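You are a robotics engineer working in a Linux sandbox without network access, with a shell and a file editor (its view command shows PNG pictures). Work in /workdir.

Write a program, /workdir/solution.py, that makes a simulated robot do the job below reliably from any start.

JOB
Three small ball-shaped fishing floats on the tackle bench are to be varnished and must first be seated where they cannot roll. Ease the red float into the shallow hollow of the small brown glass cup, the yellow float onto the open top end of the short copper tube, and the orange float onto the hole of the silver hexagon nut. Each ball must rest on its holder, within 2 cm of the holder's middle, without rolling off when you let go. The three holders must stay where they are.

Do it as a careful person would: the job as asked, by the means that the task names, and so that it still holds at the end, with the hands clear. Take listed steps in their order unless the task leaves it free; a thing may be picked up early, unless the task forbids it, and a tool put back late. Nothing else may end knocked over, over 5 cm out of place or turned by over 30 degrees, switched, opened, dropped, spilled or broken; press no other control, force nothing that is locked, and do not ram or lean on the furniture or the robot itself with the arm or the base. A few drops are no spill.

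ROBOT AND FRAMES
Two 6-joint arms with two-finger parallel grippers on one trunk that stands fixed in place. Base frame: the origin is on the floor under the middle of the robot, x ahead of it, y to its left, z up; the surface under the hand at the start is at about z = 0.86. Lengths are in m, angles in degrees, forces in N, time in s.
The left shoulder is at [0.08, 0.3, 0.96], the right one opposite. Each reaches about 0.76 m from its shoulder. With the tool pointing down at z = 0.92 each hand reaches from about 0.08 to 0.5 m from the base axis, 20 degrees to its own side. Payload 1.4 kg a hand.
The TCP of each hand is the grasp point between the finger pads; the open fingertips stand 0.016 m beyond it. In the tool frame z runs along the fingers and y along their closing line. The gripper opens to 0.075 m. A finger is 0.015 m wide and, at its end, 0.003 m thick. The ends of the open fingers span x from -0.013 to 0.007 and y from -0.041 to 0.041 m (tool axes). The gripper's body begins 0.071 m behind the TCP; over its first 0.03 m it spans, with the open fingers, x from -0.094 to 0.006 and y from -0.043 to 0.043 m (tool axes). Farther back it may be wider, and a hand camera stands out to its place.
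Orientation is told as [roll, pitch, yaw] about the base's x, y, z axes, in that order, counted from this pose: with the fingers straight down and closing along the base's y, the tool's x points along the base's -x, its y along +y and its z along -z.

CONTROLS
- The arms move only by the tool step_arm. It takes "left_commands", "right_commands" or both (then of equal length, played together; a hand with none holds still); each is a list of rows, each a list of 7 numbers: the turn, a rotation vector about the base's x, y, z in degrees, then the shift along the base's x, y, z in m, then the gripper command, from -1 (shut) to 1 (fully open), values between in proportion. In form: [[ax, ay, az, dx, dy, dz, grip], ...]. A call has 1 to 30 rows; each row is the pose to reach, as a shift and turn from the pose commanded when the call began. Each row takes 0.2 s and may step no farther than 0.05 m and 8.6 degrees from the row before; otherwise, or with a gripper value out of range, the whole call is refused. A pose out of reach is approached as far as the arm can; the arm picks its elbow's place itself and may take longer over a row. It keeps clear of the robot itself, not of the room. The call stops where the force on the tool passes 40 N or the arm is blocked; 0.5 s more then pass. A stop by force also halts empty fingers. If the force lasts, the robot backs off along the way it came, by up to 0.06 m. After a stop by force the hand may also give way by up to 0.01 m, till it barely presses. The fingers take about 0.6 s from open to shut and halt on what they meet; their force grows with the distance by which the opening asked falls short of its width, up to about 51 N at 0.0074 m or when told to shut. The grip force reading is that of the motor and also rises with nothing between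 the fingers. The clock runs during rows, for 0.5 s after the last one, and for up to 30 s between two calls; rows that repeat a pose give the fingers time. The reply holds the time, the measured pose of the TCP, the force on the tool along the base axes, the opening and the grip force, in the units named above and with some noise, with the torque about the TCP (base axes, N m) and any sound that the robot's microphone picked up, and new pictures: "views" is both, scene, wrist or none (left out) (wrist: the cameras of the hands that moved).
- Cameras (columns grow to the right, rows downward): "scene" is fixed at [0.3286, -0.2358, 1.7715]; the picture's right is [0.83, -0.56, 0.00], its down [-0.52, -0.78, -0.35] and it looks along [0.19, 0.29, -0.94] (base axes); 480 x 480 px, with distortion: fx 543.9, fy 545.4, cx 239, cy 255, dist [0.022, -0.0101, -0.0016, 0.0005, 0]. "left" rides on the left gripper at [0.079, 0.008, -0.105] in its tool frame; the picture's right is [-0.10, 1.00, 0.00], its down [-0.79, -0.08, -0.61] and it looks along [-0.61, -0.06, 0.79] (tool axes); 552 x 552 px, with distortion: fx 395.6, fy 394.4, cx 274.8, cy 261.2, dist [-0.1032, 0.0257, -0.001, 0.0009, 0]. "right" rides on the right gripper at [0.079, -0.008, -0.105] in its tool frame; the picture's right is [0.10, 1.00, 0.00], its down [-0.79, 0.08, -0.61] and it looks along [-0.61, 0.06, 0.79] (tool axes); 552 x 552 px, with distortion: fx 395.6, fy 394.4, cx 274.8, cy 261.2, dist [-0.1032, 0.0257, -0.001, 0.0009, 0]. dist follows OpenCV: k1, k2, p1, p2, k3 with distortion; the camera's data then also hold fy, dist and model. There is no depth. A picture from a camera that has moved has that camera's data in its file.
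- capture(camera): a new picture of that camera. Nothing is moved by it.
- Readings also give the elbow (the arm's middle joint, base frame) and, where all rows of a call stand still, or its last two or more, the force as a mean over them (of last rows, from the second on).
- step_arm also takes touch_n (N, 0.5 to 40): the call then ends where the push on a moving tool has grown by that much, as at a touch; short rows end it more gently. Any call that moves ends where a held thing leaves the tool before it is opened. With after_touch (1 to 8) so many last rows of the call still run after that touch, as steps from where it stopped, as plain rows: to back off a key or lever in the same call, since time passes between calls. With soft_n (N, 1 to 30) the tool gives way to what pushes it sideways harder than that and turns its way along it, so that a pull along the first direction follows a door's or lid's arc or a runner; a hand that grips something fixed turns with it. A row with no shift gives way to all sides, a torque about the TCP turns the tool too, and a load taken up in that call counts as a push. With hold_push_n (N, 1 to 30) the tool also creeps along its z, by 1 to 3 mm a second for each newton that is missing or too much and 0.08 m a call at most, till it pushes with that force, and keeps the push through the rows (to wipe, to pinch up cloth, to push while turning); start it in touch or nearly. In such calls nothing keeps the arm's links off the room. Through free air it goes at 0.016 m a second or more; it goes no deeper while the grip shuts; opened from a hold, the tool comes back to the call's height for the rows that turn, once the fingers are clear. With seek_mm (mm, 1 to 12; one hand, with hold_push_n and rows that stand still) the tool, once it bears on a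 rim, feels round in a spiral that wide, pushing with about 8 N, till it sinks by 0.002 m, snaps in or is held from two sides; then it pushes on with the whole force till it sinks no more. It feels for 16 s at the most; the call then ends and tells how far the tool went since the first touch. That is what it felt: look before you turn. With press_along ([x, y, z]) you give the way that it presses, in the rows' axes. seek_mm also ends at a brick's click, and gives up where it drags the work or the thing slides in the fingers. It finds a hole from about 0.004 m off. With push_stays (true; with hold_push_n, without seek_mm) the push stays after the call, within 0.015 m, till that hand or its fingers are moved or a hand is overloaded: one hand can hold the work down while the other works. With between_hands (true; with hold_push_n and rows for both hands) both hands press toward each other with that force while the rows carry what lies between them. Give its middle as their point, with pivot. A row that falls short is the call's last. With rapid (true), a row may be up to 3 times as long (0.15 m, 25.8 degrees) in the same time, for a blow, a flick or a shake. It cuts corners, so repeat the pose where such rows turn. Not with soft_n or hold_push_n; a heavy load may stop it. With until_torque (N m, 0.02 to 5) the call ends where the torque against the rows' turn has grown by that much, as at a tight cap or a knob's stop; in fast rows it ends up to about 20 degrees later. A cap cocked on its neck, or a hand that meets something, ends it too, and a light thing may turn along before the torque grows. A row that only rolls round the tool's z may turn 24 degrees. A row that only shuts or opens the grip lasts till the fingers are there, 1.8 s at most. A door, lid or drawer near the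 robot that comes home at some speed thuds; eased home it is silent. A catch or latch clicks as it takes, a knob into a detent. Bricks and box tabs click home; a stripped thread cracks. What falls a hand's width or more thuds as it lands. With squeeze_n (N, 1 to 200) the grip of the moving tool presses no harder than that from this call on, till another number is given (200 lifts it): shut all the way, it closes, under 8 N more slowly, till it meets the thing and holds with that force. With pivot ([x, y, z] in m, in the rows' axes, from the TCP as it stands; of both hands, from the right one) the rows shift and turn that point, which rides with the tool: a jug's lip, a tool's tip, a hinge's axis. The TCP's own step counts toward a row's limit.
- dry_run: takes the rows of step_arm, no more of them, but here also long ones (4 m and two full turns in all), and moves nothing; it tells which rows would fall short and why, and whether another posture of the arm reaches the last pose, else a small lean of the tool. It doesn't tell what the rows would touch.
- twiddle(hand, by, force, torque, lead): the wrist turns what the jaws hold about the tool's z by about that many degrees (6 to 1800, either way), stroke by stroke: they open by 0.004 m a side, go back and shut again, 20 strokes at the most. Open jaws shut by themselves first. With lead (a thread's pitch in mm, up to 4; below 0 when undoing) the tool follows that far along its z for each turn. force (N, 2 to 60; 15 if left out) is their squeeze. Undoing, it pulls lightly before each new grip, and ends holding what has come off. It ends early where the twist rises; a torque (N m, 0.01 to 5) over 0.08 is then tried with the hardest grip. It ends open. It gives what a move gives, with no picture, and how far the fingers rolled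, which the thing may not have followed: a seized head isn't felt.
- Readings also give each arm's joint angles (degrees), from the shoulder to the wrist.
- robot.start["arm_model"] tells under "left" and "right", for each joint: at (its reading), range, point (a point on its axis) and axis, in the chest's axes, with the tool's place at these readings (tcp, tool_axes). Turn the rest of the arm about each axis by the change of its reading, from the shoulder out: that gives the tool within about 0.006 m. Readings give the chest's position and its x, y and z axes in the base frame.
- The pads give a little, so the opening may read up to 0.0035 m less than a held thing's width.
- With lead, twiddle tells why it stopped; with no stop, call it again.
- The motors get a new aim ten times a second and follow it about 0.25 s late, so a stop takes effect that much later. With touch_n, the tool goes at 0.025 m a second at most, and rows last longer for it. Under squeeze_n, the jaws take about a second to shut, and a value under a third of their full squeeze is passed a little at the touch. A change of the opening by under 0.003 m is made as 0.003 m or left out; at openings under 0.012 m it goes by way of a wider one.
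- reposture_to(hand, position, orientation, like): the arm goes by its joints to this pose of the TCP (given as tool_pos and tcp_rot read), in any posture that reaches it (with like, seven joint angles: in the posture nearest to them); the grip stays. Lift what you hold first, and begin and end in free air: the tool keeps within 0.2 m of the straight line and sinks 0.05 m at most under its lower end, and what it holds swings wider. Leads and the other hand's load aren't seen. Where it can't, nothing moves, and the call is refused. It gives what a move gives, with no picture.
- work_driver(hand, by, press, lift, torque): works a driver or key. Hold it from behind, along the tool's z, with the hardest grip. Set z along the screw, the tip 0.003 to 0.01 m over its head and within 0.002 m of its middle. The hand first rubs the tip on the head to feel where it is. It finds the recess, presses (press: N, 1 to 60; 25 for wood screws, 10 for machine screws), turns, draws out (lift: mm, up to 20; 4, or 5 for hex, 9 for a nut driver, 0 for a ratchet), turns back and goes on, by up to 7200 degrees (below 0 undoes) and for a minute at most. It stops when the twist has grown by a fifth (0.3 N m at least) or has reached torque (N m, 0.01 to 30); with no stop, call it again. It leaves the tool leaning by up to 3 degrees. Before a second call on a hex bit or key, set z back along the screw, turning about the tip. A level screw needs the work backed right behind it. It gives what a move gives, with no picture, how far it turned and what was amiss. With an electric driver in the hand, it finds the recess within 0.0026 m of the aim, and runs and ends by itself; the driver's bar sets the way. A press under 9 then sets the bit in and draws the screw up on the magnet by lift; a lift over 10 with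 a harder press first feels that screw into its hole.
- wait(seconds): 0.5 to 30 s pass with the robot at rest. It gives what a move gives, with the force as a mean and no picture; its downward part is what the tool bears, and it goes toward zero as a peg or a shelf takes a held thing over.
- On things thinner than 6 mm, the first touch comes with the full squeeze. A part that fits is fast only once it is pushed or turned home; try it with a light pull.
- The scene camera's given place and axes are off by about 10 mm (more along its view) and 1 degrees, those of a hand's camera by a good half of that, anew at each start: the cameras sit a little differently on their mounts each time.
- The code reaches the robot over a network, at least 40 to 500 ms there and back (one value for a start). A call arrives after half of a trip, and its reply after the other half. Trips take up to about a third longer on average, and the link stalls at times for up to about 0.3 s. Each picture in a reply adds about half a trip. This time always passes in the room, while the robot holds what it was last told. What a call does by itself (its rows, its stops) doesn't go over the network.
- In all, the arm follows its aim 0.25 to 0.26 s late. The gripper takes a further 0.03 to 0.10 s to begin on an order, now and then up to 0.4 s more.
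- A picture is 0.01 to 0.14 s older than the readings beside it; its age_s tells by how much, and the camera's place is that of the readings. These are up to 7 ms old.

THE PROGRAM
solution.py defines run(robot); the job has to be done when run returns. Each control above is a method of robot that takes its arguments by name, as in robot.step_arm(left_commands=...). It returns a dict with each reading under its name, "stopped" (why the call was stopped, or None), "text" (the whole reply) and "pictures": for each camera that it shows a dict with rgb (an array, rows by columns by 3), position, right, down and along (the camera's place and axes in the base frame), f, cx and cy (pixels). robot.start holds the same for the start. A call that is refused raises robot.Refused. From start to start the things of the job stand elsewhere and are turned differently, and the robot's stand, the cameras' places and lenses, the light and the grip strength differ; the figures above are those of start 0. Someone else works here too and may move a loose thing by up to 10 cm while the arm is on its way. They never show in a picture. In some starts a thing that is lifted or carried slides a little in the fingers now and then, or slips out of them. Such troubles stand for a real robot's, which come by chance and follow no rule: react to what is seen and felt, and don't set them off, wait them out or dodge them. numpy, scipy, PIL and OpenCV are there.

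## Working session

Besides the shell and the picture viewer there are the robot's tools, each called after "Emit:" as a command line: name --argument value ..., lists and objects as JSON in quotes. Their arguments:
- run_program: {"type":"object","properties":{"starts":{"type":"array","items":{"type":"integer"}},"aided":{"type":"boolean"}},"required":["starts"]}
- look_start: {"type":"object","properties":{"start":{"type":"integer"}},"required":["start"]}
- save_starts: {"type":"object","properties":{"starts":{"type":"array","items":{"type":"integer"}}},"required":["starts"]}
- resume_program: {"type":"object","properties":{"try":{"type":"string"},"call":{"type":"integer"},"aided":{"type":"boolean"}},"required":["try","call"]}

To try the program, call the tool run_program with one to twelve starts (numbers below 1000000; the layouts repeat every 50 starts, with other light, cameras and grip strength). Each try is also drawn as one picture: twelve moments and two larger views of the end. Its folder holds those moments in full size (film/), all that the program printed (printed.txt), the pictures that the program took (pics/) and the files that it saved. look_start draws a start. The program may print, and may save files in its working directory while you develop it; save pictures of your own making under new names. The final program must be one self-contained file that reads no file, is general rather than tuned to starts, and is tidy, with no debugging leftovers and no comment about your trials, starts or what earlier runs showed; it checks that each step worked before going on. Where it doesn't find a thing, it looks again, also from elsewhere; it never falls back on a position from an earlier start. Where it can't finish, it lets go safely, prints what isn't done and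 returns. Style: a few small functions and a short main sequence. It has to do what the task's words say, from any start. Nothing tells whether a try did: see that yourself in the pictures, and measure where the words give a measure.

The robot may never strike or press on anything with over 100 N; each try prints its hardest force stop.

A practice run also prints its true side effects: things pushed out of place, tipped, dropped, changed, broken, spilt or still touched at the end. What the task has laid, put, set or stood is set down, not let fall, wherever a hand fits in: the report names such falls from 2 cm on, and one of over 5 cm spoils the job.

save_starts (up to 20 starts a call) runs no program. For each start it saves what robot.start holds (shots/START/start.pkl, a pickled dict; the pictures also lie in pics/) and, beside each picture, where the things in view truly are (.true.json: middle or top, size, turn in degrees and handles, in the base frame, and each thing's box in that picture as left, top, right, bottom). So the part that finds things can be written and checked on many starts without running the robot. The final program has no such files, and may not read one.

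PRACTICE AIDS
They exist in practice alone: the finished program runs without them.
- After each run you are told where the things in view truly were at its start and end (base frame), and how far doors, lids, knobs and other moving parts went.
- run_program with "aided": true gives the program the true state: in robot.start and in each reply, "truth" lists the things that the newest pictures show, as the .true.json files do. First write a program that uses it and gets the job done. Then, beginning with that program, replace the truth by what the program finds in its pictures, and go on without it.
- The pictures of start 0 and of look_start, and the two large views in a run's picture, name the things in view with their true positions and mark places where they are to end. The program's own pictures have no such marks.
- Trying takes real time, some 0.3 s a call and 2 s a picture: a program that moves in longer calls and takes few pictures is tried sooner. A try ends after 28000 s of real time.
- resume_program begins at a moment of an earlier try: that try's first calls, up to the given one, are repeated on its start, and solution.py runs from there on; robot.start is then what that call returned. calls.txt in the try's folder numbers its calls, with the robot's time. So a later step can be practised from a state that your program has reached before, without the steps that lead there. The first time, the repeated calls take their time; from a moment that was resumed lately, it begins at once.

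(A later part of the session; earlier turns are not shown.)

View /workdir/dev/v.png

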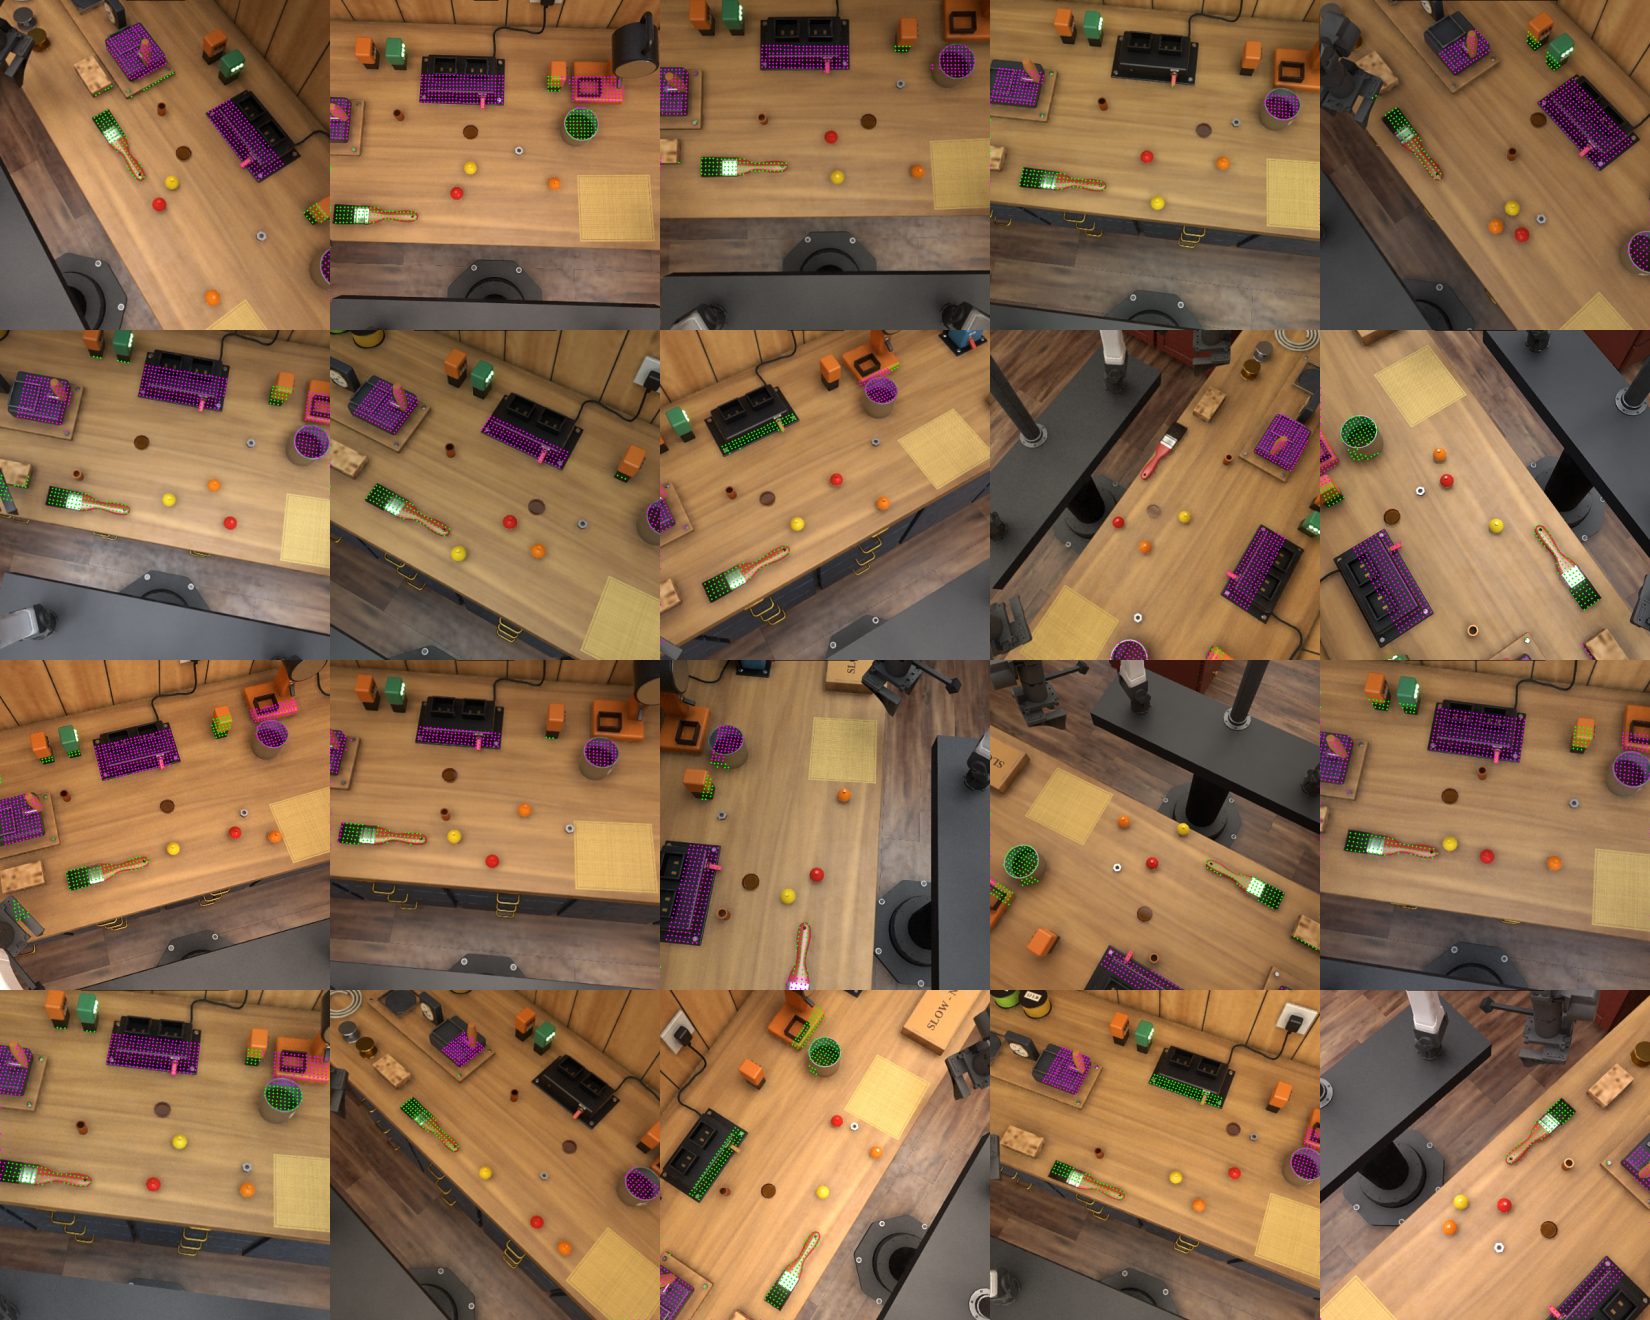

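```bash
cd /workdir && diff dev/main_v2.py dev/main.py | grep -c '^[<>]'; sed -n '/def map_clutter/,/def ceiling/p;/^def under_camera/,/^def best_transfer/p' dev/main.py
```

```text
149
    def map_clutter(self, view):
        """Marks what is not bare wood, but for the job's things and the floor; what is bulky may be tall."""
        grid = np.moveaxis(np.mgrid[0.33:0.8:0.01, -0.5:0.5:0.01, BENCH_Z + 0.008:BENCH_Z + 0.009][..., 0], 0, -1)
        covered = view.shows("bare", grid) < 0.2
        covered[:np.argmax(covered[:, 30:70].mean(1) < 0.3) + 2] = False
        for place in self.places.values():
            covered &= apart(grid, view.at_height(place, BENCH_Z + 0.008)) > 0.032
        solid = cv2.morphologyEx(np.uint8(covered), cv2.MORPH_CLOSE, np.ones((3, 3)))
        bulky = cv2.dilate(cv2.erode(solid, np.ones((8, 8))), np.ones((13, 13)))
        self.clutter = np.dstack([grid[..., :2], 0.004 + 0.016 * bulky, BENCH_Z + 0.02 + 0.15 * bulky])[covered]

    def register(self, name, spot):
        """Takes a hand camera's sighting as the measure of the shift, unless the thing has been moved."""
        if self.registered and apart(spot, self.where(name)) > 0.035:
            self.registered = False
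            raise Setback(f"{label(name)} is not where it was")
        self.shift, self.registered = spot - self.places[name], True

    def refute(self, name):
        self.refuted.append((name, self.places.pop(name)))
        self.registered = False

    def obstacles(self, *spared):
        """Upright cylinders (x, y, radius, top) for everything but the spared things."""
        rows = list(self.clutter)
        for name in self.places.keys() - set(spared):
            place = self.seat(name) if name in self.seated and HOLDER[name] in self.places else self.places[name]
            rows.append([*place[:2], RADIUS[kind(name)], place[2] + (0.022 if name in HOLDER else 0)])
        return np.array(rows + [[0, 0, 0, BENCH_Z]])

    def ceiling(self):
def under_camera(height, axes):
    """The gap from the hand camera down to the bench with the TCP that high above it."""
    return height + axes[2] @ HAND[0, :3] - HAND[0, 3]


def clearance(tcp, axes, obstacles):
    """The least gap from the hand to the obstacles on the way in."""
    points = np.vstack([tcp + HAND[:, :3] @ axes.T - gap * slope(axes) for gap in (0, 0.02, 0.04, 0.07, 0.1)])
    aside = apart(points[:, None], obstacles[:, :3]) - obstacles[:, 2]
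    above = points[:, None, 2] - obstacles[:, 3]
    gaps = np.hypot(np.maximum(aside, 0), np.maximum(above, 0)) + np.minimum(np.maximum(aside, above), 0)
    return (gaps.min(1) - np.tile(HAND[:, 3], 5)).min()


def postures(arm, bench, place, obstacles, tried):
    """(cost, lean, tool axes) of the ways in which the arm can hold a float at that place."""
    out = place + bench.shift - SHOULDER[arm.hand]
    distances = apart(obstacles[:, :3], place)
    near = obstacles[distances < distances.min() + 0.25]
    ways = []
    for lean in range(24, 65, 2):
        for swing in range(-50, 51, 10):
            axes = tool_axes(np.degrees(np.arctan2(out[1], out[0])) + swing, lean)
            tcp = place - axes @ GRASP
            reach = stretch(arm.hand, tcp + bench.shift, axes @ arm.skew.T)
            below = under_camera(tcp[2] - BENCH_Z, axes)
            if reach < 0.535 and below > -0.001:
                gap = min(clearance(tcp, axes, near), below + 0.005)
                cost = ((max(0, 0.02 - gap) / 0.006) ** 2 + (max(0, reach - 0.49) / 0.012) ** 2 + (swing / 30) ** 2
                        + ((lean - 34) / 15) ** 2 + 3 * sum(other[:, 2] @ axes[:, 2] > 0.985 for other in tried))
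                ways.append((cost, lean, axes))
    return ways


def best_transfer(arms, bench, colour, goal, tried):
```

```bash
cd /workdir && wc -l dev/main.py && sed -n 1,400p dev/main.py
```

```text
793 dev/main.py
"""Seats the red, yellow and orange floats on the glass cup, the copper tube and the hexagon nut.

The scene camera tells roughly where things stand. The hand camera then guides each grasp and each
seating by fitting the things' outlines, so the arm's own errors drop out. After every attempt the
scene camera shows what is seated and what is left to do.
"""
import cv2
import numpy as np
from scipy.optimize import linear_sum_assignment
from scipy.spatial.transform import Rotation

HOLDER = {"red": "cup", "yellow": "tube", "orange": "nut"}
ATTEMPTS = 6

UP = np.array([0.0, 0.0, 1.0])
FLAT = np.array([1.0, 1.0, 0.0])
BENCH_Z = 0.86
# Height of a float's middle and of a holder's top above its foot, and the things' radii.
HEIGHT = {"float": 0.016, "cup": 0.012, "tube": 0.034, "nut": 0.010}
RADIUS = {"float": 0.017, "cup": 0.020, "tube": 0.012, "nut": 0.012}

SHOULDER = {"left": np.array([0.06, 0.3, 0.96]), "right": np.array([0.06, -0.3, 0.96])}
FINGERS_DOWN = np.diag([-1.0, 1.0, -1.0])
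FULL_OPENING = 0.075
SQUEEZE = 12
# In the tool frame: where a float is grasped, an open fingertip, and balls (x, y, z, radius) that
# cover the hand camera, its line of sight, the float, the fingers and the gripper's body.
GRASP = np.array([0.0, 0.0, 0.008])
FINGERTIP = np.array([0.006, 0.0395, 0.016])
HAND = np.array([[0.085, 0, -0.113, 0.015], [0.04, 0, -0.11, 0.012], [0.051, 0, -0.065, 0.004],
                 [0.028, 0, -0.032, 0.004], [0, 0, 0.008, 0.012]]
                + [[x, side * y, z, r] for side in (1, -1)
                   for x, y, z, r in ((0, 0.03, 0.008, 0.007), (0, 0.037, -0.03, 0.012), (0, 0.048, -0.075, 0.012),
                                      (-0.035, 0.048, -0.07, 0.012), (0, 0.08, -0.11, 0.012))])

# Ranges of log brightness, log red/green and log green/blue, each counted from the bench's own.
COLOURS = {
    "red": [(-2.2, 0.3), (0.6, 2.0), (-0.5, 0.3)],
    "yellow": [(-1.8, 0.6), (-0.3, 0.14), (0.45, 2.0)],
    "orange": [(-1.8, 0.4), (0.2, 0.62), (0.55, 2.0)],
    "pale": [(-1.0, 1.2), (-0.45, 0.02), (-0.8, -0.1)],
    "brown": [(-1.5, -0.3), (0.1, 0.55), (0.08, 0.7)],
    "dim": [(-1.5, -0.15), (-0.12, 0.55), (-0.35, 0.7)],
    "copper": [(-1.3, 0.1), (0.17, 0.62), (0.0, 0.8)],
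    "bore": [(-2.5, -1.0), (-0.2, 0.7), (-0.6, 0.5)],
    "bare": [(-0.7, 0.6), (-0.22, 0.16), (-0.17, 0.4)],
}
# How much each colour speaks for or against a thing.
TINTS = {
    "red": {"red": 1, "pale": 0.7, "yellow": -1, "orange": -1},
    "yellow": {"yellow": 1, "pale": 0.7, "red": -1, "orange": -1},
    "orange": {"orange": 1, "pale": 0.7, "red": -1, "yellow": -1},
    "cup": {"brown": 0.5, "dim": 0.5},
    "tube": {"copper": 1, "bore": 0.7},
    "nut": {"pale": 1},
}


class Setback(Exception):
    """A step did not work; the attempt is given up and the bench looked at anew."""


class Unseen(Setback):
    """A thing is not where it was looked for."""


def unit(v):
    return v / np.linalg.norm(v)


def apart(a, b):
    """Distance as seen from above."""
    return np.linalg.norm((a - b)[..., :2], axis=-1)


def kind(name):
    return "float" if name in HOLDER else name


def label(name):
    return f"the {name} float" if name in HOLDER else f"the {name}"


# ---------------------------------------------------------------- seeing

def lathe(parts, sides=24, tilt=0, turn=0):
    """Corner points of convex turned parts, each given as rings (radius, height) in mm."""
    a = np.arange(sides) * 2 * np.pi / sides
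    pose = Rotation.from_euler("yz", (tilt, turn), degrees=True)
    return [pose.apply(np.vstack([np.c_[r * np.cos(a), r * np.sin(a), np.full(sides, z)] for r, z in rings])) / 1000
            for rings in parts]


def make_models():
    """For each kind of thing, a few rough models and the exact ones in every way it can stand."""
    body = [(8, -16.1), (14.7, -9.7), (17.45, 0), (14.6, 10.3), (4.1, 17.5)]
    parts = [body, [(17.45, 0)], [(4.1, 17.5), (4.1, 23.7)]]
    floats = [lathe(parts), lathe(parts, tilt=180)] + [lathe(parts, tilt=90, turn=t) for t in range(0, 360, 15)]
    ball = lathe([[(16.8 * np.cos(a), 16.8 * np.sin(a)) for a in np.linspace(-1.5, 1.5, 13)]])
    cup = [lathe([[(19.1, -11.5), (20.7, 0)]])]
    cups = [lathe([[(19.4, -11.8), (21, 0)], [(21, 0)]], sides=12, turn=t) for t in range(0, 30, 5)]
    tube = [lathe([[(11.6, -34), (11.6, 0)], [(8.6, 0)]])]
    nuts = [lathe([[(12.1, -10), (12.1, 0)], [(5.7, 0)]], sides=6, turn=t) for t in range(0, 60, 5)]
    return {"float": ([ball, floats[0]], floats), "cup": (cup, cups), "tube": (tube, tube), "nut": (nuts[::4], nuts)}


MODELS = make_models()


def stem(model):
    """The way that a float's stem points."""
    return unit(model[-1].mean(0))


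def sample(image, pixels):
    flat = np.float32(pixels).reshape(-1, pixels.shape[-2], 2)
    return cv2.remap(image, flat, None, cv2.INTER_LINEAR).reshape(pixels.shape[:-1] + (-1,))


def edge_field(rgb):
    """Colour edges as vectors at twice their angle, evened out so that faint ones count too."""
    r, g, b = cv2.GaussianBlur(np.float32(rgb), (0, 0), 1.0).transpose(2, 0, 1)
    gy, gx = np.gradient(np.dstack([(r + g + b) / 3, r - 1.3 * g, g - 1.45 * b]), axis=(0, 1))
    energy = (gx * gx + gy * gy).sum(2)
    level = cv2.GaussianBlur(energy, (0, 0), 2.5) + 3 * np.median(energy) + 1e-3
    return np.dstack([(gx * gx - gy * gy).sum(2), 2 * (gx * gy).sum(2)]) / level[..., None]


def along_outline(corners, spans, count):
    """Evenly spaced points on a chain of straight sides, and the side that each lies on."""
    lengths = np.linalg.norm(spans, axis=1)
    ends = np.cumsum(lengths)
    at = (np.arange(count) + 0.5) / count * ends[-1]
    k = np.searchsorted(ends, at)
    return corners[k] + spans[k] * (1 - (ends[k] - at) / lengths[k])[:, None], spans[k]


def find_fingertips(grey):
    """Pixels of the two tips of the dark, open fingers."""
    finger, behind = np.percentile(grey[400:440], 18), np.percentile(grey[100:330], 60)
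    dark = cv2.morphologyEx(np.uint8(grey < 0.6 * finger + 0.4 * behind), cv2.MORPH_OPEN, np.ones((3, 3)))
    labels = cv2.connectedComponents(dark)[1]
    rows, columns = np.nonzero(np.isin(labels, labels[400][dark[400] > 0]))
    tips = []
    for side in (abs(columns - 165) < 75, abs(columns - 385) < 75):
        if not side.any():
            return None
        top = rows[side].min()
        tips.append([columns[side & (rows <= top + 4)].mean(), top])
    return np.array(tips)


class View:
    """A picture with its camera, in which things are found by their outline and colour."""

    def __init__(self, picture):
        self.eye = np.array(picture["position"], float)
        self.axes = np.array([picture["right"], picture["down"], picture["along"]])
        self.lens = np.array([[picture["f"], 0, picture["cx"]], [0, picture["fy"], picture["cy"]], [0, 0, 1]])
        self.distortion = np.array(picture["dist"], float)
        self.edges = edge_field(picture["rgb"])
        r, g, b = np.log(cv2.GaussianBlur(np.float32(picture["rgb"]), (0, 0), 0.7) + 12).transpose(2, 0, 1)
        self.tones = np.dstack([(r + g + b) / 3, r - g, g - b])
        self.tones -= self.bench_tone()
        self.fields = {}

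    def project(self, points):
        local = (np.reshape(points, (-1, 3)) - self.eye) @ self.axes.T
        local[:, 2] = np.maximum(local[:, 2], 0.7 * np.hypot(local[:, 0], local[:, 1]) + 1e-6)
        pixels = cv2.projectPoints(local, np.zeros(3), np.zeros(3), self.lens, self.distortion)[0]
        return pixels.reshape(np.shape(points)[:-1] + (2,))

    def rays(self, pixels):
        flat = cv2.undistortPoints(np.float64(pixels).reshape(-1, 1, 2), self.lens, self.distortion)[:, 0]
        return (np.c_[flat, np.ones(len(flat))] @ self.axes).reshape(np.shape(pixels)[:-1] + (3,))

    def depth(self, spot):
        return max((spot - self.eye) @ self.axes[2], 0.08)

    def at_height(self, spot, z):
        """The point at height z on the line of sight to spot."""
        ray = spot - self.eye
        return self.eye + ray * (z - self.eye[2]) / np.minimum(ray[..., 2:], -1e-6)

    def bench_tone(self):
        rows, columns = np.mgrid[4:self.tones.shape[0]:8, 4:self.tones.shape[1]:8].reshape(2, -1)
        x, y, _ = self.at_height(self.eye + self.rays(np.c_[columns, rows]), BENCH_Z).T
        tones = self.tones[rows, columns]
        wood = (tones[:, 0] > 3.9) & (tones[:, 1] + tones[:, 2] > 0.3) & (x > 0.36) & (x < 0.8) & (abs(y) < 0.35)
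        return np.median(tones[wood] if wood.sum() > 50 else tones, axis=0)

    def match(self, colour, tones):
        low, high = np.float32(COLOURS[colour]).T
        return np.clip(np.minimum(tones - low, high - tones).min(-1) / 0.12 + 0.5, 0, 1)

    def shows(self, colour, points):
        """How well the colour is seen at each of the points, from 0 to 1."""
        pixels = self.project(points)
        inside = ((pixels > 0) & (pixels < self.tones.shape[1::-1])).all(-1)
        return self.match(colour, sample(self.tones, pixels)) * inside

    def field(self, name):
        if name not in self.fields:
            tint = sum(weight * self.match(colour, self.tones) for colour, weight in TINTS[name].items())
            self.fields[name] = np.float32(np.dstack([self.edges, np.minimum(tint, 1)]))
        return self.fields[name]

    def stencil(self, model, spot, count=72):
        """Pixels and weights that ask for edges on the outline, and for the colour inside but not outside."""
        hulls = [cv2.convexHull(np.float32(self.project(spot + part)))[:, 0] for part in model]
        sides = [np.roll(hull, -1, 0) - hull for hull in hulls]
        outline, direction = along_outline(np.vstack(hulls), np.vstack(sides), count)
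        rim = along_outline(hulls[0], sides[0], 12)[0]
        pixels = np.vstack([outline] + [rim.mean(0) + size * (rim - rim.mean(0)) for size in (0.45, 0.8, 1.35)])
        angle = 2 * np.arctan2(direction[:, 1], direction[:, 0])
        weights = np.zeros((len(pixels), 3), np.float32)
        weights[:count, :2] = -np.c_[np.cos(angle), np.sin(angle)] / count
        weights[count:, 2] = np.repeat([0.5, 0.5, -1], 12) / 12
        return pixels, weights.ravel()

    def search(self, name, models, spot, reach, step, scales, guess=0, doubt=np.inf):
        """Best (score, place, model) within reach pixels of spot; places far from guess count less."""
        grid = np.arange(-reach, reach + step / 2, step)
        shifts = np.float32(np.dstack(np.meshgrid(grid, grid)).reshape(-1, 2))
        anchor = self.project(spot)
        rays = self.rays(anchor + shifts) * self.depth(spot)
        best = (-np.inf,)
        for model in models:
            pixels, weights = self.stencil(model, spot)
            for scale in scales:
                found = sample(self.field(name), np.float32(anchor + scale * (pixels - anchor)) + shifts[:, None])
                places = self.eye + rays / scale
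                scores = found.reshape(len(shifts), -1) @ weights - 0.3 * ((places - guess) ** 2).sum(1) / doubt ** 2
                if scores.max() > best[0]:
                    best = scores.max(), places[scores.argmax()], model
        return best

    def painted_like(self, models, spot):
        """That one of a float's models which has the painted half on the side where it is seen."""
        ball = MODELS["float"][0][0][0]
        facing = ball[ball @ unit(self.eye - spot) > 0.005]
        paint = np.clip(sample(self.tones, self.project(spot + facing))[:, 1:].sum(1) - 0.05, -0.25, 0.25)
        return max(models, key=lambda model: paint @ np.tanh(facing @ stem(model) / 0.002))

    def locate(self, name, guess, doubt, model=None):
        """Score, place and model of a thing within about doubt of guess; its distance comes from its size."""
        angle = doubt / self.depth(guess)
        span = min(angle, 0.28)
        scales = np.exp(np.linspace(-span, span, 2 * int(span / 0.025) + 3))
        rough, exact = MODELS[kind(name)] if model is None else ([model], [model])
        _, spot, _ = self.search(name, rough, guess, self.lens[0, 0] * angle, 1.5, scales, guess, doubt)
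        if name in HOLDER:
            exact = [self.painted_like(exact, spot)]
        _, spot, model = self.search(name, exact, spot, 5, 1, np.linspace(0.92, 1.08, 9), guess, doubt)
        return self.search(name, [model], spot, 1.5, 0.3, np.linspace(0.976, 1.024, 13), guess, doubt)

    def levelling(self, name, spot, model):
        """The turn of the camera that makes a thing look as level as it stands."""
        ahead = unit((spot - self.eye) * FLAT)
        turn = np.eye(3)
        for axis in (np.cross(UP, ahead), ahead):
            turns = Rotation.from_rotvec(np.outer(np.arange(-7.5, 8, 1.5), axis), degrees=True)
            scores = np.array([self.search(name, [[part @ turn @ tilt for part in model]], spot, 4, 0.8,
                                           np.linspace(0.92, 1.08, 13))[0] for tilt in turns.as_matrix()])
            turn = turn @ turns.mean(np.exp((scores - scores.max()) / 0.025)).as_matrix()
        return turn

    def sweep(self, name, scales):
        """(score, place) of whatever on the bench looks like the thing; standing on bare wood adds to it."""
        ring = lathe([[(33, 0)]])[0]
        model = MODELS[kind(name)][0][:1]
        hits = []
        for x, y in np.mgrid[0.3:0.82:0.05, -0.5:0.52:0.05].reshape(2, -1).T:
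            tile = np.array([x, y, BENCH_Z + HEIGHT[kind(name)]])
            reach = self.lens[0, 0] * 0.028 / self.depth(tile)
            if (abs(self.project(tile) - self.lens[:2, 2]) > self.lens[:2, 2] + reach).any():
                continue
            score, spot, _ = self.search(name, model, tile, reach, min(reach / 16, 2), scales)
            if score > 0.6:
                score, spot, _ = self.search(name, model, spot, 1.5, 0.5, (0.95, 1, 1.05))
                hits.append((score + 0.8 * self.shows("bare", spot + ring).mean(), spot))
        return hits


# ---------------------------------------------------------------- moving

def tool_axes(heading, lean):
    """The tool's axes with the fingers leaning from straight down toward the heading (degrees)."""
    return Rotation.from_euler("yz", (-lean, heading), degrees=True).as_matrix() @ FINGERS_DOWN


def slope(axes):
    """The way in: forward and down, along which no joint has to turn back."""
    return unit(0.9 * unit(axes[:, 2] * FLAT) - UP)


class Arm:
    """One arm with its gripper and hand camera."""

    def __init__(self, robot, hand):
        self.robot, self.hand = robot, hand
        self.side = np.sign(SHOULDER[hand][1])
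        self.opening = FULL_OPENING
        self.parked = False
        # The float in the fingers: its colour; its middle, upright and model in the tool frame; its origin.
        self.colour, self.hold, self.up, self.model, self.origin = None, GRASP, None, None, None
        # What the pictures tell of the true turn of the tool and the true place of its camera.
        self.skew, self.mount, self.brightest = np.eye(3), np.zeros(3), 0
        self.read(robot.start)
        self.look()

    def read(self, reply):
        self.reply = reply
        self.tcp = np.array(reply[self.hand + "_tool_pos"])
        turn = Rotation.from_euler("xyz", reply[self.hand + "_tcp_rot"], degrees=True).as_matrix()
        self.axes = turn @ FINGERS_DOWN @ self.skew
        self.width = reply[self.hand + "_grip_width"]

    def aim(self, axes):
        """From the TCP to the point that is to meet a thing: the grasp point, or the held float's foot."""
        if not self.colour:
            return axes @ GRASP
        up = axes @ self.up
        return axes @ self.hold - HEIGHT["float"] * up - RADIUS["nut"] * apart(up, UP) * UP

    def move(self, tcp, axes=None, step=0.03, settle=1, **options):
        """Goes in a straight line by what is still missing, so the joints' sag drops out."""
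        shift = tcp - self.tcp
        turn = np.zeros(3) if axes is None else Rotation.from_matrix(axes @ self.axes.T).as_rotvec(degrees=True)
        count = min(int(max(np.linalg.norm(shift) / step, np.linalg.norm(turn) / 6)) + 1, 30 - settle)
        grip = 2 * self.opening / FULL_OPENING - 1
        rows = [(np.r_[turn, shift] * min(k / count, 1)).tolist() + [grip] for k in range(1, count + settle + 1)]
        self.parked = False
        try:
            self.read(self.robot.step_arm(**{self.hand + "_commands": rows}, **options))
        except self.robot.Refused as refusal:
            raise Setback(f"a move of the {self.hand} arm was refused: {refusal}")
        if self.colour and (self.width < 0.02 or "left the tool" in str(self.reply["stopped"])):
            colour, self.colour, self.hold = self.colour, None, GRASP
            raise Setback(f"{label(colour)} slipped out of the fingers")
        if self.reply["stopped"]:
            raise Setback(f"the {self.hand} arm was {self.reply['stopped']}")

    def set_fingers(self, opening):
        self.opening = min(opening, FULL_OPENING)
        self.move(self.tcp, settle=5, squeeze_n=SQUEEZE)

    def rise(self, z):
        """Lifts by the shoulder alone, which neither dips nor drags the hand."""
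        for _ in range(2):
            if z > self.tcp[2] + 0.012:
                out = self.tcp - SHOULDER[self.hand]
                angle = (z - self.tcp[2]) / np.linalg.norm(out)
                swing = Rotation.from_rotvec(unit(np.cross(out, UP)) * angle).as_matrix()
                self.move(SHOULDER[self.hand] + swing @ out, swing @ self.axes, 0.02)

    def park(self, **options):
        self.opening = FULL_OPENING
        self.move(SHOULDER[self.hand] + [0.23, self.side * 0.13, 0.03], tool_axes(self.side * 30, 10), 0.045, **options)
        self.parked = True

    def look(self):
        """The hand camera's view that came with the last move."""
        picture = self.reply["pictures"][self.hand]
        view = View(picture)
        turn = self.axes @ self.skew @ self.axes.T
        view.eye, view.axes = self.tcp + turn @ (view.eye - self.tcp), view.axes @ turn.T
        if self.width > FULL_OPENING - 0.002:
            self.align_camera(view, picture["rgb"])
        view.eye += self.axes @ self.mount
        return view

    def align_camera(self, view, rgb):
        """Works out how the camera sits on its mount from where it sees the open fingertips."""
        self.brightest = np.maximum(self.brightest, cv2.GaussianBlur(np.float32(rgb), (0, 0), 1).mean(2))
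        tips = find_fingertips(self.brightest)
        if tips is None:
            return
        a, b = (ray / np.hypot(ray[0], ray[2]) for ray in view.rays(tips) @ self.axes)
        eye = FINGERTIP * [1, 0, 1] - (a + b) * FINGERTIP[1] / max(b[1] - a[1], 0.1)
        mount = eye - (view.eye - self.tcp) @ self.axes
        if abs(unit(b - a)[1]) > 0.997 and np.linalg.norm(mount) < 0.027:
            self.mount = mount

    def find(self, name, guess, doubt, least, known):
        score, spot, model = self.look().locate(name, guess, doubt, known)
        if score < least:
            raise Unseen(f"the {self.hand} hand's camera does not see {label(name)}")
        return score, spot, model

    def see(self, name, guess, doubt, least, known=None):
        """Place and model of a thing near guess; how level it looks corrects the tool's turn."""
        score, spot, model = self.find(name, guess, doubt, least, known)
        if score < 1.5 or name in HOLDER and stem(model)[2] < 0.9:
            return spot, model
        turn = self.look().levelling(name, spot, model)
        skew = Rotation.from_matrix(self.skew @ self.axes.T @ turn @ self.axes)
        if skew.magnitude() < np.radians(11):
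            self.skew, spot = skew.as_matrix(), self.tcp + turn @ (spot - self.tcp)
            self.read(self.reply)
```

```bash
cd /workdir && sed -n 400,820p dev/main.py
```

```text
            self.read(self.reply)
        return self.look().locate(name, spot, 0.015, known)[1:]

    def follow(self, name, spot, least, known):
        """A thing's place from close by; it stays as it was where the held float hides too much."""
        score, seen, _ = self.find(name, spot, 0.011, least, known)
        return spot + (seen - spot) * np.clip((score - 1.0) / 0.5, 0, 0.75)

    def track_float(self):
        """Follows the float's sliding in the fingers; its distance from the camera is trusted less."""
        view, expected = self.look(), self.tcp + self.axes @ self.hold
        score, spot, _ = view.locate(self.colour, expected, 0.014, [part @ self.axes.T for part in self.model])
        if score > 0.8:
            change, sight = spot - expected, unit(spot - view.eye)
            self.hold = self.hold + (change - 0.6 * sight * (change @ sight)) @ self.axes


# ---------------------------------------------------------------- knowing the bench

def assign(hits):
    """Shares the places out among the things so that they fit best together: {name: place}."""
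    sites, table = [], np.zeros((len(hits), len(TINTS)))
    places = {}
    for score, name, place, site in sorted(hits, key=lambda hit: -hit[0]):
        row = next((k for k, other in enumerate(sites) if apart(site, other) < 0.022), len(sites))
        if row == len(sites):
            sites.append(site)
        if (row, name) not in places:
            places[row, name] = place
            table[row, list(TINTS).index(name)] = score
    pairs = zip(*linear_sum_assignment(table, maximize=True))
    return {list(TINTS)[column]: places[row, list(TINTS)[column]] for row, column in pairs if table[row, column] > 0}


class Bench:
    """Where things stand as the scene camera tells it, and the shift from there to the arms' reckoning."""

    def __init__(self, robot):
        self.robot = robot
        self.places = {}
        self.stems = dict.fromkeys(HOLDER, UP)
        self.seated = set()
        self.refuted = []
        self.clutter = np.zeros((0, 4))
        self.shift = np.zeros(3)
        self.registered = False

    def where(self, name):
        return self.places[name] + self.shift

    def seat(self, colour):
        return self.places[HOLDER[colour]] + HEIGHT["float"] * UP

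    def merit(self, name, score, place):
        """A hit's score beyond the least, with what is known of that place already."""
        stayed = name in self.places and apart(place, self.places[name]) < 0.02
        refuted = sum(other == name and apart(place, spot) < 0.02 for other, spot in self.refuted)
        return score - (2.1 if name in HOLDER else 1.75) + 0.2 * stayed - 0.4 * refuted - 0.5 * (abs(place[1]) > 0.38)

    def survey(self):
        view = View(self.robot.capture(camera="scene")["pictures"]["scene"])
        hits = []
        for name in TINTS:
            for score, spot in view.sweep(name, (1,)):
                place = view.at_height(spot, BENCH_Z + HEIGHT[kind(name)])
                hits.append((self.merit(name, score, place), name, place, view.at_height(spot, BENCH_Z + 0.02)))
        found = assign([hit for hit in hits if hit[0] > 0])
        for colour, holder in HOLDER.items():
            self.note(view, colour, found.get(colour), found.get(holder))
        self.map_clutter(view)

    def note(self, view, colour, place, holder_place):
        """Records a float and its holder, and whether the one rests on the other."""
        holder = HOLDER[colour]
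        if place is None and holder_place is None and colour in self.seated:
            return
        self.seated.discard(colour)
        self.places.pop(colour, None)
        if place is not None:
            self.places[colour] = place
            if holder in self.places:
                top = self.places[holder]
                on_top = apart(view.at_height(place, top[2] + HEIGHT["float"]), top) < 0.013
                if on_top and view.shows("bore", top[None])[0] < 0.5:
                    self.seated.add(colour)
                    return
        if holder_place is not None:
            self.places[holder] = holder_place

    def map_clutter(self, view):
        """Marks what is not bare wood, but for the job's things and the floor; what is bulky may be tall."""
        grid = np.moveaxis(np.mgrid[0.33:0.8:0.01, -0.5:0.5:0.01, BENCH_Z + 0.008:BENCH_Z + 0.009][..., 0], 0, -1)
        covered = view.shows("bare", grid) < 0.2
        covered[:np.argmax(covered[:, 30:70].mean(1) < 0.3) + 2] = False
        for place in self.places.values():
            covered &= apart(grid, view.at_height(place, BENCH_Z + 0.008)) > 0.032
        solid = cv2.morphologyEx(np.uint8(covered), cv2.MORPH_CLOSE, np.ones((3, 3)))
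        bulky = cv2.dilate(cv2.erode(solid, np.ones((8, 8))), np.ones((13, 13)))
        self.clutter = np.dstack([grid[..., :2], 0.004 + 0.016 * bulky, BENCH_Z + 0.02 + 0.15 * bulky])[covered]

    def register(self, name, spot):
        """Takes a hand camera's sighting as the measure of the shift, unless the thing has been moved."""
        if self.registered and apart(spot, self.where(name)) > 0.035:
            self.registered = False
            raise Setback(f"{label(name)} is not where it was")
        self.shift, self.registered = spot - self.places[name], True

    def refute(self, name):
        self.refuted.append((name, self.places.pop(name)))
        self.registered = False

    def obstacles(self, *spared):
        """Upright cylinders (x, y, radius, top) for everything but the spared things."""
        rows = list(self.clutter)
        for name in self.places.keys() - set(spared):
            place = self.seat(name) if name in self.seated and HOLDER[name] in self.places else self.places[name]
            rows.append([*place[:2], RADIUS[kind(name)], place[2] + (0.022 if name in HOLDER else 0)])
        return np.array(rows + [[0, 0, 0, BENCH_Z]])

    def ceiling(self):
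        """The height at which the hand passes over all small things."""
        return self.obstacles()[len(self.clutter):, 3].max(initial=BENCH_Z + 0.034) + self.shift[2] + 0.055


def search_with_hands(arms, bench, name):
    """Looks over the bench with the hand cameras for a thing that the scene camera does not show."""
    for arm in arms:
        for heading in (-40 * arm.side, 5 * arm.side):
            axes = tool_axes(heading, 28)
            arm.move(SHOULDER[arm.hand] + 0.28 * unit(axes[:, 2] * FLAT) + 0.06 * UP, axes, 0.04, views="wrist")
            view = arm.look()
            for _, spot in sorted(view.sweep(name, np.linspace(0.82, 1.18, 10)), key=lambda hit: -hit[0])[:4]:
                score, spot, _ = view.locate(name, spot, 0.03)
                place = (spot - bench.shift) * FLAT + (BENCH_Z + HEIGHT[kind(name)]) * UP
                taken = any(apart(place, other) < 0.03 for other in bench.places.values())
                if score > 1.5 and abs(spot[2] - place[2]) < 0.04 and not taken:
                    bench.places[name] = place
                    return arm.park()
        arm.park()
    raise Setback(f"{label(name)} is nowhere to be seen")


# ---------------------------------------------------------------- planning

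def stretch(hand, tcp, axes):
    """Distance from shoulder to wrist; the arm is straight at 0.516 m."""
    wrist = tcp + axes @ [-0.0436, 0, -0.1665] - SHOULDER[hand]
    out = unit(wrist * FLAT)
    return np.linalg.norm(wrist - 0.074 * unit(out * (axes[:, 2] @ out) + UP * axes[2, 2]) - 0.02 * out)


def under_camera(height, axes):
    """The gap from the hand camera down to the bench with the TCP that high above it."""
    return height + axes[2] @ HAND[0, :3] - HAND[0, 3]


def clearance(tcp, axes, obstacles):
    """The least gap from the hand to the obstacles on the way in."""
    points = np.vstack([tcp + HAND[:, :3] @ axes.T - gap * slope(axes) for gap in (0, 0.02, 0.04, 0.07, 0.1)])
    aside = apart(points[:, None], obstacles[:, :3]) - obstacles[:, 2]
    above = points[:, None, 2] - obstacles[:, 3]
    gaps = np.hypot(np.maximum(aside, 0), np.maximum(above, 0)) + np.minimum(np.maximum(aside, above), 0)
    return (gaps.min(1) - np.tile(HAND[:, 3], 5)).min()


def postures(arm, bench, place, obstacles, tried):
    """(cost, lean, tool axes) of the ways in which the arm can hold a float at that place."""
    out = place + bench.shift - SHOULDER[arm.hand]
    distances = apart(obstacles[:, :3], place)
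    near = obstacles[distances < distances.min() + 0.25]
    ways = []
    for lean in range(24, 65, 2):
        for swing in range(-50, 51, 10):
            axes = tool_axes(np.degrees(np.arctan2(out[1], out[0])) + swing, lean)
            tcp = place - axes @ GRASP
            reach = stretch(arm.hand, tcp + bench.shift, axes @ arm.skew.T)
            below = under_camera(tcp[2] - BENCH_Z, axes)
            if reach < 0.535 and below > -0.001:
                gap = min(clearance(tcp, axes, near), below + 0.005)
                cost = ((max(0, 0.02 - gap) / 0.006) ** 2 + (max(0, reach - 0.49) / 0.012) ** 2 + (swing / 30) ** 2
                        + ((lean - 34) / 15) ** 2 + 3 * sum(other[:, 2] @ axes[:, 2] > 0.985 for other in tried))
                ways.append((cost, lean, axes))
    return ways


def best_transfer(arms, bench, colour, goal, tried):
    """The cheapest (cost, arm, axes to pick, axes to put down).

    A float that lies on its side is gripped along or across its stem; equal leans keep any float level.
    """
    best = (np.inf, None, None, None)
    for arm in arms:
        puts = postures(arm, bench, goal, bench.obstacles(colour, HOLDER[colour]), tried)
        picks = postures(arm, bench, bench.places[colour], bench.obstacles(colour), tried) if puts else []
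        for pick_cost, pick_lean, pick in picks:
            pick_cost += 40 * ((bench.stems[colour] @ pick[:, 1]) * np.cross(bench.stems[colour], pick[:, 1])[2]) ** 2
            for put_cost, put_lean, put in puts:
                cost = pick_cost + put_cost + ((pick_lean - put_lean) / 3) ** 2
                if cost < best[0]:
                    best = cost, arm, pick, put
    return best


def free_place(bench):
    """The place in the middle of the bench, where both arms reach, that is farthest from other things."""
    places = np.mgrid[0.43:0.5:0.02, -0.1:0.11:0.02, BENCH_Z + HEIGHT["float"]:BENCH_Z + 0.02].reshape(3, -1).T
    return places[apart(places[:, None], bench.obstacles()[:, :3]).min(1).argmax()]


def plan(arms, bench, colour, tried):
    """(arm, axes to pick, axes to put down, stopover); a stopover hands the float over to the other arm."""
    cost, *direct = best_transfer(arms, bench, colour, bench.seat(colour), tried)
    if cost > 30:
        stopover = free_place(bench)
        relay_cost, *relay = best_transfer(arms, bench, colour, stopover, tried)
        if relay_cost + 25 < cost and apart(stopover, bench.places[colour]) > 0.12:
            return *relay, stopover
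    if cost == np.inf:
        raise Setback(f"{label(colour)} or its holder is out of reach")
    return *direct, None


# ---------------------------------------------------------------- steps

def stand_off(arm, bench, spot, axes):
    """Brings the hand behind and above spot, from where its camera sees it."""
    back = 0.06 + 0.002 * (np.degrees(np.arccos(-axes[2, 2])) - 30)
    tcp = spot - axes @ arm.hold - back * unit(axes[:, 2] * FLAT) + 0.08 * UP
    tcp[2] = max(tcp[2], bench.ceiling())
    arm.move(tcp, axes, 0.025 if arm.colour else 0.04, views="wrist")


def sight(arm, bench, name):
    """Finds a thing with the hand camera near where the scene camera showed it."""
    try:
        return arm.see(name, bench.where(name), 0.055, 1.2)
    except Unseen:
        bench.refute(name)
        raise


def veered(way, spot, hand):
    """The way in, made slant enough for the arm's first joint to take up its play."""
    aside = unit(np.cross(UP, spot - SHOULDER[hand]))
    return way + aside * np.copysign(max(0, 0.16 - abs(way @ aside)), way @ aside)


def advance(arm, name, spot, back, axes):
    """One step of the way in, ending back short of the thing; the tool leans further if its reach asks for it."""
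    for _ in range(10):
        tcp, leant = spot - arm.aim(axes), axes @ Rotation.from_euler("y", -1, degrees=True).as_matrix()
        height = tcp[2] - spot[2] + HEIGHT[kind(name)]
        if stretch(arm.hand, tcp, axes @ arm.skew.T) > 0.51 and under_camera(height, leant) > 0.001:
            axes = leant
    step = min(0.005 + 0.55 * np.linalg.norm(back), 0.015)
    arm.move(spot - arm.aim(axes) - back, axes, step, views="wrist")
    if arm.colour:
        arm.track_float()


def close_in(arm, name, spot, axes, known=None):
    """Steps down the slope to a thing, aiming anew by the hand camera after each step."""
    way = veered(slope(axes), spot, arm.hand) if arm.colour else slope(axes)
    for gap, doubt in ((0.085, 0.03), (0.042, 0.018)):
        advance(arm, name, spot, gap * way, axes)
        spot, _ = arm.see(name, spot, doubt, 1.0, known)
        axes = arm.axes
    for gap, least in ((0.019, 0.7), (0.007, 0), (0, 0), (0, 0)):
        advance(arm, name, spot, gap * way, arm.axes)
        spot = arm.follow(name, spot, least, known)
        missing = spot - arm.aim(arm.axes) - arm.tcp
        if np.linalg.norm(missing - gap * way) > 0.016:
            break
        if gap == 0 and missing[2] > -0.0025 and apart(missing, 0) < 0.0045:
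            break
    if np.linalg.norm(missing) > 0.008:
        raise Setback(f"the {arm.hand} hand did not get to {label(name)}")
    return spot


def pick_up(arm, bench, colour, spot, model, axes):
    """Grasps the float and lifts it."""
    arm.opening = 0.058
    _, spot, _ = arm.find(colour, close_in(arm, colour, spot, axes, model), 0.012, 0.8, model)
    if np.linalg.norm(spot - arm.tcp - arm.aim(arm.axes)) > 0.011:
        raise Setback(f"{label(colour)} is not between the fingers")
    bench.register(colour, spot)
    arm.set_fingers(0)
    if not 0.024 < arm.width < 0.038:
        raise Setback(f"the fingers have no square grip on {label(colour)}")
    arm.colour, arm.origin = colour, (spot, arm.axes)
    arm.hold, arm.up = (spot - arm.tcp) @ arm.axes * [1, 0, 1], UP @ arm.axes
    arm.model = [part @ arm.axes for part in model]
    arm.rise(bench.ceiling())


def let_go(arm):
    arm.colour, arm.hold = None, GRASP
    arm.set_fingers(max(arm.width + 0.022, 0.052))


def seat_float(arm, bench, axes):
    """Carries the float to its holder, eases its foot onto the holder's middle and lets go."""
    colour, holder = arm.colour, HOLDER[arm.colour]
    stand_off(arm, bench, bench.seat(colour) + bench.shift, axes)
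    spot, _ = sight(arm, bench, holder)
    close_in(arm, holder, spot, axes)
    let_go(arm)
    bench.places[colour] = bench.seat(colour)
    bench.seated.add(colour)


def set_down(arm, bench, spot, axes):
    """Stands the float on the bare bench."""
    arm.rise(bench.ceiling())
    stand_off(arm, bench, spot, axes)
    for gap in (0.085, 0.04, 0.015, 0.005, 0):
        arm.move(spot - arm.axes @ arm.hold - gap * slope(axes), step=0.012)
    let_go(arm)


def clear_away(arm, bench):
    """Opens the hand and takes it up, back the way it came and aside."""
    if arm.opening < 0.04:
        let_go(arm)
    if not arm.parked:
        arm.rise(bench.ceiling())
        if arm.tcp[0] > 0.52:
            arm.move(arm.tcp - (arm.tcp[0] - 0.47) * unit(arm.axes[:, 2] * FLAT) + 0.015 * UP)
        arm.park()


def worked(step, *arguments):
    try:
        step(*arguments)
        return True
    except Setback as setback:
        print(f"Setback: {setback}")
        return False


def withdraw(arm, bench):
    """Puts back what the hand still holds and clears it away."""
    for _ in range(2):
        if arm.colour:
            worked(set_down, arm, bench, *arm.origin)
    any(worked(clear_away, arm, bench) for _ in range(3))


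def wake(arm):
    """Takes the arm out of the scene camera's view; on the way its own camera learns the fingertips."""
    arm.move(arm.tcp + 0.09 * UP, views="wrist")
    arm.look()
    arm.park(views="wrist")
    arm.look()


def transfer(arms, bench, colour, tried):
    """One attempt to bring a float to its holder; the plan is made again after the first close look."""
    for name in (colour, HOLDER[colour]):
        if name not in bench.places:
            search_with_hands(arms, bench, name)
    for _ in range(2):
        arm, pick, put, stopover = plan(arms, bench, colour, tried)
        withdraw(arms[1 - arms.index(arm)], bench)
        stand_off(arm, bench, bench.where(colour), pick)
        spot, model = sight(arm, bench, colour)
        bench.register(colour, spot)
        bench.stems[colour] = stem(model)
    tried.append(pick)
    pick_up(arm, bench, colour, spot, model, pick)
    tried[-1] = put
    if stopover is None:
        seat_float(arm, bench, put)
    else:
        set_down(arm, bench, stopover + bench.shift, put)


def run(robot):
    arms, bench = [Arm(robot, hand) for hand in SHOULDER], Bench(robot)
    for arm in arms:
        worked(wake, arm)
    attempts, tried = dict.fromkeys(HOLDER, 0), {colour: [] for colour in HOLDER}
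    while True:
        bench.survey()
        colour = next((c for c in HOLDER if c not in bench.seated and attempts[c] < ATTEMPTS), None)
        if colour is None:
            break
        attempts[colour] += 1
        worked(transfer, arms, bench, colour, tried[colour])
        for arm in arms:
            withdraw(arm, bench)
    for colour, holder in HOLDER.items():
        print(f"The {colour} float {'rests' if colour in bench.seated else 'is NOT seated'} on the {holder}.")
```

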